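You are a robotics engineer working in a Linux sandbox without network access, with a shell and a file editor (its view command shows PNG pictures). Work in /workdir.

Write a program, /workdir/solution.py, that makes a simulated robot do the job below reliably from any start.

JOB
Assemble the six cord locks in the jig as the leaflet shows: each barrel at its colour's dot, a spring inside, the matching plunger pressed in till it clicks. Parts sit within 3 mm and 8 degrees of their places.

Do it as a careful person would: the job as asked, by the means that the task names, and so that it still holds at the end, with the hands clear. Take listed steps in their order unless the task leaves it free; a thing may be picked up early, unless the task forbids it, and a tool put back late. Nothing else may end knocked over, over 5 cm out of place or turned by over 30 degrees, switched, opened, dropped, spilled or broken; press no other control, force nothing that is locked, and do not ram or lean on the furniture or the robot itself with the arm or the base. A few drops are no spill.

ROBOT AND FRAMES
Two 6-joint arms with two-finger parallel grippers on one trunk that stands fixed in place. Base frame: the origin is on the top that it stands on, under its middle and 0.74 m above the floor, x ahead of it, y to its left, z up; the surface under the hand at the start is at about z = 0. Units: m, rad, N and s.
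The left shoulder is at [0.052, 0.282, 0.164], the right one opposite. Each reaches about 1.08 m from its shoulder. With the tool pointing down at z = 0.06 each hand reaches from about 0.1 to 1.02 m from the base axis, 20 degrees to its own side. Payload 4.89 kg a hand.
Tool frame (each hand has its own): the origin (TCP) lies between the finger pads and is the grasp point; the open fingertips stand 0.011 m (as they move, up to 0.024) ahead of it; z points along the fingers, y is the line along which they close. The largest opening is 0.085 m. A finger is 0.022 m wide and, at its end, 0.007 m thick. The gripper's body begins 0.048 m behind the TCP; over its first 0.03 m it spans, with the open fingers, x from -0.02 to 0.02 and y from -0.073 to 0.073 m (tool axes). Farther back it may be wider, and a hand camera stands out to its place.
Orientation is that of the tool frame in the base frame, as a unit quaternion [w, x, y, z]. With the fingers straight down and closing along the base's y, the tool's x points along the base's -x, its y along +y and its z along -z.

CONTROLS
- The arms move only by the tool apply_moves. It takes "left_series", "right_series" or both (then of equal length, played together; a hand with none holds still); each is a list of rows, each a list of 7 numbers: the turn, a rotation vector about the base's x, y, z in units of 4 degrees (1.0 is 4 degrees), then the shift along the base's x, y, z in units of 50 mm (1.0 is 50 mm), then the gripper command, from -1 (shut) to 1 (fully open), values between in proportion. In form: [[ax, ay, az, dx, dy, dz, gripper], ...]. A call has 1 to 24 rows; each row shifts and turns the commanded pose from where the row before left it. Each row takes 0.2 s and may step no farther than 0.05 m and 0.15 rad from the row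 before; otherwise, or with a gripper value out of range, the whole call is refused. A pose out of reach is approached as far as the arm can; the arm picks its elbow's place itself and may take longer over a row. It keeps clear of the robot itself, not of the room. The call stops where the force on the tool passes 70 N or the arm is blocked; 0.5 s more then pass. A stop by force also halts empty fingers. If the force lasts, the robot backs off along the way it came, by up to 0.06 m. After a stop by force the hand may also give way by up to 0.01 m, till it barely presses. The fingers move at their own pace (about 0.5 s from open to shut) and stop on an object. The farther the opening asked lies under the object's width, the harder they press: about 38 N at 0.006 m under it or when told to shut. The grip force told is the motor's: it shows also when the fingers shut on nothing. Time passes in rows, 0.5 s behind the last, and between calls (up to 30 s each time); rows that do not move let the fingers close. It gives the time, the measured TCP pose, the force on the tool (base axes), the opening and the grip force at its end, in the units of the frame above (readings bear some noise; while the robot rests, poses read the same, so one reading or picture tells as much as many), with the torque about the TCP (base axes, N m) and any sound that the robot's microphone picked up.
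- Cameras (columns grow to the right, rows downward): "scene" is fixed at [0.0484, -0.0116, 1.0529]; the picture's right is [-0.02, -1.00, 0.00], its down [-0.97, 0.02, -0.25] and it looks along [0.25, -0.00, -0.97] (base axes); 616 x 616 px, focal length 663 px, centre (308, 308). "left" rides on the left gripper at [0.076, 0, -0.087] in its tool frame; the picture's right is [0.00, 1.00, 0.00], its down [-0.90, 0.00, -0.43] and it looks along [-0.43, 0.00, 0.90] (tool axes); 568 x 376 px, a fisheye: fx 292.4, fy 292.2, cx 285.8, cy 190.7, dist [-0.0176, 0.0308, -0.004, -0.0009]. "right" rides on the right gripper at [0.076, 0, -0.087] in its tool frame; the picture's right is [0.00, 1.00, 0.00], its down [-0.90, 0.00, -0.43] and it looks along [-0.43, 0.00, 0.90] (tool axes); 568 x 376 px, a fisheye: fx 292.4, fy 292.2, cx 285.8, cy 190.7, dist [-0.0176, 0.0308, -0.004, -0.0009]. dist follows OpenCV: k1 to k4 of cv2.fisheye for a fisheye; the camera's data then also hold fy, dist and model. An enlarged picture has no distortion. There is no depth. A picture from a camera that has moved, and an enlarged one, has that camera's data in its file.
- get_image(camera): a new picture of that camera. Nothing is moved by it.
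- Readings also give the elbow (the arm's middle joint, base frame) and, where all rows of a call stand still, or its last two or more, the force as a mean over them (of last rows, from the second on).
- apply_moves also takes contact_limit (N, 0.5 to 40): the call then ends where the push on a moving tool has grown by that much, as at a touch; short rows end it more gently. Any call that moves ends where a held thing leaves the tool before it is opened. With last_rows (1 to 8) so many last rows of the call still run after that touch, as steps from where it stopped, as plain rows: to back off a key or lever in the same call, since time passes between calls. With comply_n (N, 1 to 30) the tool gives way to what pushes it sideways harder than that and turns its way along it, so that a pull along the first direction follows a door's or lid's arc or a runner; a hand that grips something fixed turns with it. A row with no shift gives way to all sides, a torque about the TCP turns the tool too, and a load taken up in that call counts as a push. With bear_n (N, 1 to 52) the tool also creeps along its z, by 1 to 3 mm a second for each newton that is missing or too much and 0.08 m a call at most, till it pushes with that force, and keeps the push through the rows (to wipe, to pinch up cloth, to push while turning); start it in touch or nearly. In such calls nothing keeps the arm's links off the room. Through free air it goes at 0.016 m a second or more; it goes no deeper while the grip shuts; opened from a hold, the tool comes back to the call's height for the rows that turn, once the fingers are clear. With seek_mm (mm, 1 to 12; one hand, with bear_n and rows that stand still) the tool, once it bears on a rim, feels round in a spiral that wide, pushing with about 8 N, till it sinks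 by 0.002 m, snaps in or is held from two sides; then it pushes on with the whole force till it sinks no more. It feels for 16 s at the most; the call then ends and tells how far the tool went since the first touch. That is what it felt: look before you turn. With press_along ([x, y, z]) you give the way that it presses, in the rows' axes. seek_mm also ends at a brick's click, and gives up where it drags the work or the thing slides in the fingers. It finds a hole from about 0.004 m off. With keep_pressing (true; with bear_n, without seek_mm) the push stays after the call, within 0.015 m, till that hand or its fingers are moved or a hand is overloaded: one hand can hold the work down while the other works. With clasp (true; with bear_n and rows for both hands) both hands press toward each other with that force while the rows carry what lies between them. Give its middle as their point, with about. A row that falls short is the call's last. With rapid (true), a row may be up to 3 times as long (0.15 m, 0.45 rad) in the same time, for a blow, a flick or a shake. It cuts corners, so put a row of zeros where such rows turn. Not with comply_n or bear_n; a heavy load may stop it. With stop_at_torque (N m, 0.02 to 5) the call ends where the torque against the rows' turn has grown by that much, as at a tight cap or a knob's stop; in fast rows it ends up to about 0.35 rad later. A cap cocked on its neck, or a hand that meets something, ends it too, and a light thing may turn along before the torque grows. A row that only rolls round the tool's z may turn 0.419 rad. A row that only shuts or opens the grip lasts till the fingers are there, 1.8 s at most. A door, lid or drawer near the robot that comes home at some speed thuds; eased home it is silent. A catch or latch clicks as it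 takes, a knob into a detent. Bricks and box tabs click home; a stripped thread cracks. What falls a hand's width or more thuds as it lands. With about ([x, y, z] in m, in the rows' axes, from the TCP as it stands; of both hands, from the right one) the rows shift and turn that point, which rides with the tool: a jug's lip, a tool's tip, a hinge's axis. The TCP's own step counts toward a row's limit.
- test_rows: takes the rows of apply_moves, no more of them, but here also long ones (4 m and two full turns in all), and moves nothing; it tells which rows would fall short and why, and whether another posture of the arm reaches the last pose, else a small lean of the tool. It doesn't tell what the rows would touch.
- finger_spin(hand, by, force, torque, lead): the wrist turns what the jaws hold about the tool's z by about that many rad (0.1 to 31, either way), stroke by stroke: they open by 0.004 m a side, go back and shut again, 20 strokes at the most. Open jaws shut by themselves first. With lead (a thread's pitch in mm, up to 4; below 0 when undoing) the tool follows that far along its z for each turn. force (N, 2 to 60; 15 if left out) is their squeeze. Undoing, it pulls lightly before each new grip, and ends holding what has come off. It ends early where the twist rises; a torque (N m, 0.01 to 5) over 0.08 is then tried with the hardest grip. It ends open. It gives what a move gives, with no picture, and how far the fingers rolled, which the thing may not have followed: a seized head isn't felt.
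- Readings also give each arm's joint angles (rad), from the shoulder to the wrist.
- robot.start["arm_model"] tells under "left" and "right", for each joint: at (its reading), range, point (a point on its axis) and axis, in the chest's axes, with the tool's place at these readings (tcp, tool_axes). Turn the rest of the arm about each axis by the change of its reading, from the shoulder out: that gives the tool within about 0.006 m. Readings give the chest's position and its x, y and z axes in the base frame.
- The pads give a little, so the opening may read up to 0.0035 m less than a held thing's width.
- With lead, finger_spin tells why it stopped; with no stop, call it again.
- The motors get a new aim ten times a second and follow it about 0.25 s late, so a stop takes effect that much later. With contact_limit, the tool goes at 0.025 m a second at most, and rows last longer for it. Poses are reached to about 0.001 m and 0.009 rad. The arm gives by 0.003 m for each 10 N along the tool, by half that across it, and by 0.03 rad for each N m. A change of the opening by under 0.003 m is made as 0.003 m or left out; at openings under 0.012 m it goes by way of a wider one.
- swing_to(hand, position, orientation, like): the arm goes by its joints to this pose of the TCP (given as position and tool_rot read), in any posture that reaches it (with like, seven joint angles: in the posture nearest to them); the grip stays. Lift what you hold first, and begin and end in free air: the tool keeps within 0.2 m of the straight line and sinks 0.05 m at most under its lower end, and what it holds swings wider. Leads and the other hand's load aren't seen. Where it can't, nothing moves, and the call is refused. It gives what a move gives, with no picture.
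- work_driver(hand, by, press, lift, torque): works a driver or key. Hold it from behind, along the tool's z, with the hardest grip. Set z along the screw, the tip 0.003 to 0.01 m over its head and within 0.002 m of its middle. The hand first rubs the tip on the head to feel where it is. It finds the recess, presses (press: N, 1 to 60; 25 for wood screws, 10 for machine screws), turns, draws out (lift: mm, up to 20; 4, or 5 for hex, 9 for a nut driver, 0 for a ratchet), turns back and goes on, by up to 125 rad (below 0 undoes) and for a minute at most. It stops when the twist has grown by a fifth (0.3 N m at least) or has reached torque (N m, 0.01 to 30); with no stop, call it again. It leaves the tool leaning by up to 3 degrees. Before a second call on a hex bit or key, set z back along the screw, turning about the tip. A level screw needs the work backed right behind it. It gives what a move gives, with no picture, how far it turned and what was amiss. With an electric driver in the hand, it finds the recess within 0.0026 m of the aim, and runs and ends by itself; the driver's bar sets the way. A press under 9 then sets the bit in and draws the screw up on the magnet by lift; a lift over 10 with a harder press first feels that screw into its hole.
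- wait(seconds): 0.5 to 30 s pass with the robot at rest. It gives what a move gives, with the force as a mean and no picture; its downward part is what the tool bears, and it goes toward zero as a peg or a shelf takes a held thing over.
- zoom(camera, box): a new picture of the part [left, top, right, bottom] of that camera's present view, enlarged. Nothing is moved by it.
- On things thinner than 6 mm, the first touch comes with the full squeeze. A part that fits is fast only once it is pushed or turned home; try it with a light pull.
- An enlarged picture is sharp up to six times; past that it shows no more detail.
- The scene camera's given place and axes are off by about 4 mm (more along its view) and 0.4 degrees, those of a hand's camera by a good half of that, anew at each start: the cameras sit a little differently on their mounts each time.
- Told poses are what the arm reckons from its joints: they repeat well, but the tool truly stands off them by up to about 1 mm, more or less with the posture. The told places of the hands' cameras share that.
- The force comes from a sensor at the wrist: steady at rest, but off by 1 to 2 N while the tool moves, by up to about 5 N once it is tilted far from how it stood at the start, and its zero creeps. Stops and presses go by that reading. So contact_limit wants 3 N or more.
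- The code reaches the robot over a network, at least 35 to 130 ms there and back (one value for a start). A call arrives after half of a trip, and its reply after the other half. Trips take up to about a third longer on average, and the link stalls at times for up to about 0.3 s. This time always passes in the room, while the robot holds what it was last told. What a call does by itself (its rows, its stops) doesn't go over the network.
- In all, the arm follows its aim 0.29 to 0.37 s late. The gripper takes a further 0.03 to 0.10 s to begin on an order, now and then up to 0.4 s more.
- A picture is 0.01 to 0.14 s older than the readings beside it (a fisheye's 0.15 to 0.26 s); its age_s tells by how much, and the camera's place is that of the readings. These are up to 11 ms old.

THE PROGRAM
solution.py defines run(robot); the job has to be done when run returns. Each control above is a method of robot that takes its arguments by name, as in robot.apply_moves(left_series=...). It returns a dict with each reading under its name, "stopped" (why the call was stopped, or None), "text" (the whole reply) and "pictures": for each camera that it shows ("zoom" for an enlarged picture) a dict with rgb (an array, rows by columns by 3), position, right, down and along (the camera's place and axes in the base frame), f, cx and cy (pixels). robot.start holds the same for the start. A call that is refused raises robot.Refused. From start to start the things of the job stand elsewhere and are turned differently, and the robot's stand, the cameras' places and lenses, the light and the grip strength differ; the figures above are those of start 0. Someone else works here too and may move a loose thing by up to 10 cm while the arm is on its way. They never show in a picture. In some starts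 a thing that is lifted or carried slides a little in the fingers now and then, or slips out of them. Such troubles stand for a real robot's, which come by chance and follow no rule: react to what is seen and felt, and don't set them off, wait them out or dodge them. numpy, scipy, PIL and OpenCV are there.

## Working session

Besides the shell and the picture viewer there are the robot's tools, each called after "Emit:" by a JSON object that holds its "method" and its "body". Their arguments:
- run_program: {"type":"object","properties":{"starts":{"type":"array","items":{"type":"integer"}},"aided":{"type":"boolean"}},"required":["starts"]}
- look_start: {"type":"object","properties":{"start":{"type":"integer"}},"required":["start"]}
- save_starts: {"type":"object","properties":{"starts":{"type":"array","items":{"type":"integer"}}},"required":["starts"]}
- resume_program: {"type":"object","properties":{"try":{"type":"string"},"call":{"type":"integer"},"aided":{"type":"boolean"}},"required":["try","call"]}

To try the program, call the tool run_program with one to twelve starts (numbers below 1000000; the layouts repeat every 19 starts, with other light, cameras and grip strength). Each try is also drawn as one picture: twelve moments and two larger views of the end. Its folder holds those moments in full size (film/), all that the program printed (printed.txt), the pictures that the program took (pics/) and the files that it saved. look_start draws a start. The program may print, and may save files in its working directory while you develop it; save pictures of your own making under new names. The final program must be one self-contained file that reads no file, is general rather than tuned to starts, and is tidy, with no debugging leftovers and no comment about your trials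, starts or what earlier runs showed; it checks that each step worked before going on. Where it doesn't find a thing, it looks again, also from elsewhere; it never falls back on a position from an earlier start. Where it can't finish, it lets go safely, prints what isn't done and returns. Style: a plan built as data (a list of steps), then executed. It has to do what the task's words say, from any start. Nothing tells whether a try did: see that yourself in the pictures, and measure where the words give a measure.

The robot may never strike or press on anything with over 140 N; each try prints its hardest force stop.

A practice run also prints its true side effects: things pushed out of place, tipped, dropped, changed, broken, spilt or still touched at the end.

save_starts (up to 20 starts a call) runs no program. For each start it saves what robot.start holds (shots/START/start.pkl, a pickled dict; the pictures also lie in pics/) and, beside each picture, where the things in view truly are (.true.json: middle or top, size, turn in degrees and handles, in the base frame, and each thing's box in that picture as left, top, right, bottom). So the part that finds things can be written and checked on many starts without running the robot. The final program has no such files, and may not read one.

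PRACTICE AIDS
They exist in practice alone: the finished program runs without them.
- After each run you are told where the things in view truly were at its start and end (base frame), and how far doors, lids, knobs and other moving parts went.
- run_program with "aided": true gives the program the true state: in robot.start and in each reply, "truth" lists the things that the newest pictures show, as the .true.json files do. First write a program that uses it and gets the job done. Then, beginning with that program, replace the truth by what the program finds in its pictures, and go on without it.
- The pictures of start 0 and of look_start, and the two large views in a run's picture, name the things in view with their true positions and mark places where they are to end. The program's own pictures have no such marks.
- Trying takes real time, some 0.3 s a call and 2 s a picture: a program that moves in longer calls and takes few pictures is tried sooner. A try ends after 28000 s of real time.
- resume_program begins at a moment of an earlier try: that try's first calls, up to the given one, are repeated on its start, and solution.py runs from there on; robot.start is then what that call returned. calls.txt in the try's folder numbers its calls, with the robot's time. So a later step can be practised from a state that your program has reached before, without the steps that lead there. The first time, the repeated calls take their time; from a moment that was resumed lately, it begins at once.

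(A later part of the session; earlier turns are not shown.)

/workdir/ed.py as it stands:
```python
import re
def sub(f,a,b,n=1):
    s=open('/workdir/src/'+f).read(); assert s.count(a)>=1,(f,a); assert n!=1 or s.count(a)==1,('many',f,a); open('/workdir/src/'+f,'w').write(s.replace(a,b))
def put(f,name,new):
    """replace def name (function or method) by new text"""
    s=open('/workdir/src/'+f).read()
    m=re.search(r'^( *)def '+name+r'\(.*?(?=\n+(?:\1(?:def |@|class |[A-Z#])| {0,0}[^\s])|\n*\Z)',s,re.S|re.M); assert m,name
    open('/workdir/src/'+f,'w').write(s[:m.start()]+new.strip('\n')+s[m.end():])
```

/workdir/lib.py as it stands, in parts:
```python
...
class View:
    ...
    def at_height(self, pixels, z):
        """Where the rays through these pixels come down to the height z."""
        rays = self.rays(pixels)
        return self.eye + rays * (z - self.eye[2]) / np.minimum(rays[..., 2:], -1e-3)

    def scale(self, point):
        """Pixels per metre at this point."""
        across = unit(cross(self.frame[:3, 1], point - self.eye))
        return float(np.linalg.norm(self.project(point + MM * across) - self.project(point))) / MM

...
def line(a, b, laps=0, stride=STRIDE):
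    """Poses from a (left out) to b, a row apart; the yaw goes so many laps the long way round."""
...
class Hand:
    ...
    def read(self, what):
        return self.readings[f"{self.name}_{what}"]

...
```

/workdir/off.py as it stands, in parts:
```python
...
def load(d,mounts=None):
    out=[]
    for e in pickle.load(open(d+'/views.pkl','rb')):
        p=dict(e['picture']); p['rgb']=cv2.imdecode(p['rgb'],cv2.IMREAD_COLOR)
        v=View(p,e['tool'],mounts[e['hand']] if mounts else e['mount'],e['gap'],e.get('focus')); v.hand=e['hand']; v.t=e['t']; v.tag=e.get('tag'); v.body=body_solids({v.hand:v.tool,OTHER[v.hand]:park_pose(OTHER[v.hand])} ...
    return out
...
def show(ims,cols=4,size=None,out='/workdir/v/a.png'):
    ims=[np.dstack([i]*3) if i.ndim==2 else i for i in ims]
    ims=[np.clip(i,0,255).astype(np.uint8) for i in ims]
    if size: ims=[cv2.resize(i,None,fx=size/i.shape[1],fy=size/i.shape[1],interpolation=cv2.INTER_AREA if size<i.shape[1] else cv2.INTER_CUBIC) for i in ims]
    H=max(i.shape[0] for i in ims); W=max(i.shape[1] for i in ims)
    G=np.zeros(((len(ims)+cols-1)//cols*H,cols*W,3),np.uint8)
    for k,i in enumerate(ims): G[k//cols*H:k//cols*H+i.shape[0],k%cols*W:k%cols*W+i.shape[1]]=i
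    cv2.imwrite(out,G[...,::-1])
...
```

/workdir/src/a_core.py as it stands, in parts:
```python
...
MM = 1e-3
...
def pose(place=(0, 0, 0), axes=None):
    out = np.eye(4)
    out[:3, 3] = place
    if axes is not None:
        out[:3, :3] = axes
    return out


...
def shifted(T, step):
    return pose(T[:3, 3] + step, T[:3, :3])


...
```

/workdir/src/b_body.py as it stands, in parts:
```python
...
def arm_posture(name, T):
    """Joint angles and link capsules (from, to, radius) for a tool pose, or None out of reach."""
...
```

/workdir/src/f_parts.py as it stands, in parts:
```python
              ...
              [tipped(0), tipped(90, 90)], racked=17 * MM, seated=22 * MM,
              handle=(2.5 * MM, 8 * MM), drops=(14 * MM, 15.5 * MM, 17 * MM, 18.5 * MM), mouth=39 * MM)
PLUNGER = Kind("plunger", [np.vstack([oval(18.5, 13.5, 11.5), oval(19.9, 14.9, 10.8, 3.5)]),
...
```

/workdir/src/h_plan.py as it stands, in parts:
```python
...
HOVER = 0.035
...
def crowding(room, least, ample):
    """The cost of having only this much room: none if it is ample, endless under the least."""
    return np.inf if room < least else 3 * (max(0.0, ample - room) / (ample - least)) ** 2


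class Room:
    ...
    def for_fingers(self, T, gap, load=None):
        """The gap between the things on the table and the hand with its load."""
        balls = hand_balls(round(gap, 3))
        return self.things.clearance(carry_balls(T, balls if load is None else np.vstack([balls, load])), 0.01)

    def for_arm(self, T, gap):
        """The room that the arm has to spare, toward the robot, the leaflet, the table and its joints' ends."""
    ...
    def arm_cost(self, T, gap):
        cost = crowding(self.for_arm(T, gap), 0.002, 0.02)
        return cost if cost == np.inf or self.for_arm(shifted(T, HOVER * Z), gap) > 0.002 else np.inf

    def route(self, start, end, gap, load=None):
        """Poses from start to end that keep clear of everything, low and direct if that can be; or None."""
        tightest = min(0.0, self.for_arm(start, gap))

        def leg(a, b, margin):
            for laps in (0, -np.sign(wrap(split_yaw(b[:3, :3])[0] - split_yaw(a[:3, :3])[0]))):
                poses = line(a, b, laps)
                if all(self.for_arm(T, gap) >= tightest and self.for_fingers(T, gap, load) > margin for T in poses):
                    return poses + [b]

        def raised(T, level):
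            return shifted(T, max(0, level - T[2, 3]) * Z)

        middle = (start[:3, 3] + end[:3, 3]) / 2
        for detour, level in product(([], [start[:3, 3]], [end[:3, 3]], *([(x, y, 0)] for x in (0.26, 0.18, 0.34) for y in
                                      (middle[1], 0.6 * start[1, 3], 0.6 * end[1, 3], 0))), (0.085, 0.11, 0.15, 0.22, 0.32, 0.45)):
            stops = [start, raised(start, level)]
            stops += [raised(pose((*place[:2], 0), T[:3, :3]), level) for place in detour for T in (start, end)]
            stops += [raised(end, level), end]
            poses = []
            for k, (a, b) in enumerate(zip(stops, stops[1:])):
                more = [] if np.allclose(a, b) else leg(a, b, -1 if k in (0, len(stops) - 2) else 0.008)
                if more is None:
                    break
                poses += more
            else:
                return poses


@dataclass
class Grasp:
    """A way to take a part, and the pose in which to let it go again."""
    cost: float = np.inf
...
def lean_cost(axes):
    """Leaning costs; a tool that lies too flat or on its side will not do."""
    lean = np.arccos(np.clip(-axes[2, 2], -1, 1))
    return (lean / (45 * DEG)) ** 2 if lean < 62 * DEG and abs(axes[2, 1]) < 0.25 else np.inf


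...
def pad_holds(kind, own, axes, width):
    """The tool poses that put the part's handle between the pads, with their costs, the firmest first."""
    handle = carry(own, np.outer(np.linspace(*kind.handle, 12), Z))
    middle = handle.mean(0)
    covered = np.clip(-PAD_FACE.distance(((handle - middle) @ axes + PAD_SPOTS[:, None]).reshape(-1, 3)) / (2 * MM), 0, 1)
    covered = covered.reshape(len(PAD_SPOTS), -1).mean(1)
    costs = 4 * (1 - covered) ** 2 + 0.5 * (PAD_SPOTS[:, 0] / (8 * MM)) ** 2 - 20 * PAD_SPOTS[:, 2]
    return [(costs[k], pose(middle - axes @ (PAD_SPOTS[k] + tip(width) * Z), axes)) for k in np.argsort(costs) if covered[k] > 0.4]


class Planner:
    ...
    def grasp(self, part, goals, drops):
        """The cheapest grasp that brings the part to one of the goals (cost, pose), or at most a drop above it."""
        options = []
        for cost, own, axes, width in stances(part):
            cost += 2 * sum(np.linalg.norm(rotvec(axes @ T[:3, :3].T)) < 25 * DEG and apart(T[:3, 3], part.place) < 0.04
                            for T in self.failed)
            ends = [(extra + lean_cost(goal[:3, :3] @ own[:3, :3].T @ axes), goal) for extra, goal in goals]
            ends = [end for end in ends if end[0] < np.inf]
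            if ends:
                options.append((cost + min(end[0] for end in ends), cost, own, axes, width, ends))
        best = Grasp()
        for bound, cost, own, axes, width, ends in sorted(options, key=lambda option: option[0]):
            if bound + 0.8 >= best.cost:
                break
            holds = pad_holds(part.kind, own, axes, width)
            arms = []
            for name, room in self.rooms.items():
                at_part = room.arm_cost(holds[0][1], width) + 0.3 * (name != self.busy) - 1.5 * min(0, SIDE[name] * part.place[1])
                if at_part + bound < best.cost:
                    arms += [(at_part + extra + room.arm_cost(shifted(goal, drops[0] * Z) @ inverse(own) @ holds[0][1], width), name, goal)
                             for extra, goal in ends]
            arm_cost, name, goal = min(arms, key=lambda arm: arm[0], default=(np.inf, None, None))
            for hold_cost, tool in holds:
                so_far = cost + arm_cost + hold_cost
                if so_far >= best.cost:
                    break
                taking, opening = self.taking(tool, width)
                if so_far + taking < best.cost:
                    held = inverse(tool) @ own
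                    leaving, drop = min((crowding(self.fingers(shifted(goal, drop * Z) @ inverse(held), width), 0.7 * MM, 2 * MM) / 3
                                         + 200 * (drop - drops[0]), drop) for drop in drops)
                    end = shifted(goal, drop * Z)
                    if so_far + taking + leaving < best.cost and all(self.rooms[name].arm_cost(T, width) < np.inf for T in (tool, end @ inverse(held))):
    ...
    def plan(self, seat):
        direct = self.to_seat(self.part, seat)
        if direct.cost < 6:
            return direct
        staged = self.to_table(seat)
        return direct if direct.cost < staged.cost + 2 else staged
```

```bash
cd /workdir && python3 - <<'EOF'
from ed import *
sub('f_parts.py','handle=(2.5 * MM, 8 * MM), drops=(14 * MM, 15.5 * MM, 17 * MM, 18.5 * MM)','handle=(3.5 * MM, 8 * MM), drops=(15.5 * MM, 17 * MM, 18.5 * MM)')
sub('h_plan.py','.reshape(-1, 3)) / (2 * MM), 0, 1)','.reshape(-1, 3)) / (3.5 * MM), 0, 1)')
sub('h_plan.py','if covered[k] > 0.4]','if covered[k] > 0.35]')
put('h_plan.py','route','''
    def route(self, start, end, gap, load=None):
        """Poses from start to end that keep clear of everything, low and direct if that can be; or None."""
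        tightest, legs = min(0.0, self.for_arm(start, gap)), {}

        def leg(a, b, margin):
            key = a.tobytes(), b.tobytes()
            if key not in legs:
                ways = sorted((line(a, b, laps) for laps in (0, 1, -1)), key=len)
                legs[key] = next((way + [b] for way in ways if all(
                    self.for_arm(T, gap) >= tightest and self.for_fingers(T, gap, load) > margin for T in way)), None)
            return legs[key]

        def raised(T, level, backward=False):
            way = T[:3, 2] if backward else Z
            return shifted(T, max(0, level - T[2, 3]) * way / way[2])

        ys = (start[1, 3] + end[1, 3]) / 2, 0.6 * start[1, 3], 0.6 * end[1, 3], 0
        detours = [[], [start[:2, 3]], [end[:2, 3]], *([place] for place in product((0.26, 0.18, 0.34), ys))]
        for detour, level, *backward in product(detours, (0.085, 0.11, 0.15, 0.22, 0.32, 0.45), (False, True), (False, True)):
            stops = [start, raised(start, level, backward[0]),
                     *(pose((*place, level), T[:3, :3]) for place in detour for T in (start, end)),
                     raised(end, level, backward[1]), end]
            poses = []
            for k, (a, b) in enumerate(zip(stops, stops[1:])):
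                more = [] if np.allclose(a, b) else leg(a, b, 0.002 if k in (0, len(stops) - 2) else 0.008)
                if more is None:
                    break
                poses += more
            else:
                return poses
''')
sub('h_plan.py','''        cost = crowding(self.for_arm(T, gap), 0.002, 0.02)
        return cost if cost == np.inf or self.for_arm(shifted(T, HOVER * Z), gap) > 0.002 else np.inf
''','''        """The cost of coming down to this pose."""
        cost = crowding(self.for_arm(T, gap), 0.002, 0.02)
        if cost == np.inf or self.for_arm(shifted(T, HOVER * Z), gap) < 0.002:
            return np.inf
        return cost + 0.05 * arm_posture(self.name, T)[0][5] ** 2
''')
sub('h_plan.py','''            if bound + 0.8 >= best.cost:
''','''            if bound + 0.9 >= best.cost:
''')
sub('h_plan.py','if so_far >= best.cost:','if so_far + 0.25 >= best.cost:')
sub('h_plan.py','''            ends = [(extra + lean_cost(goal[:3, :3] @ own[:3, :3].T @ axes), goal) for extra, goal in goals]
''','''            ends = [(extra + lean_cost(goal[:3, :3] @ own[:3, :3].T @ axes) + 0.03 * (1 - axes[:, 1] @ goal[:3, :3] @ own[:3, :3].T @ axes[:, 1]), goal)
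                    for extra, goal in goals]
''')
sub('h_plan.py','if direct.cost < 6:','if direct.cost < 4:')
sub('h_plan.py','staged.cost + 2 else','staged.cost + 1 else')
EOF
cat > t5.py <<'EOF'
exec(open('off.py').read())
V=load('runs/012_start15'); print([(v.tag,round(v.scale(v.at_height([284,284],0.03))/1000,1)) for v in V][:10])
show([v.rgb for v in V[4::5]]+[v.rgb for v in V[1::5]],6,260)
EOF
python3 t5.py; (timeout 500 python3 t_plan.py 2 4 5 11 18 9 > v/plan.txt; cat v/plan.txt)
```

```text
[(None, 12.3), (None, 8.4), (None, 3.7), (None, 7.5), (None, 9.9), (None, 12.3), (None, 8.5), (None, 3.7), (None, 7.5), (None, 10.1)]
2
   missing
   s0R c4.4 30/40>89/40 o12 h-2,2.5  r14,11 t10.9,0.1 @[63. 37.]
4
   p5R c3.5 -45/0>0/0 o12 h-0,4.0 STAGE[ 430. -320.] r15,11 t1.3,0.1 @[ 392. -296.]
5
11
   s1R c5.0 15/45>90/45 o12 h-2,2.5  r14,13 t13.2,0.1 @[66. 27.]
   p3L c3.3 -180/0>-45/-0 o12 h-0,4.0 STAGE[ 310. -260.] r15,22 t0.5,0.1 @[ 285. -269.]
18
   p1R c4.5 30/35>0/-45 o5 h-2,2.5  r14,17 t1.3,0.2 @[ 335. -124.]
   p3R c4.1 -180/0>0/0 o12 h0,4.0 STAGE[ 410. -100.] r26,28 t2.5,0.1 @[ 399. -153.]
   p5R c3.2 15/0>-45/0 o12 h0,4.0 STAGE[ 450. -260.] r14,13 t0.5,0.0 @[ 458. -250.]
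9
   p1R c5.7 45/0>-45/-0 o12 h0,4.0 STAGE[ 330. -100.] r10,17 t1.0,0.0 @[330. -38.]
   p3R c4.5 75/0>90/-0 o12 h8,5.5 STAGE[ 270. -160.] r14,8 t3.0,0.0 @[ 166. -129.]
```

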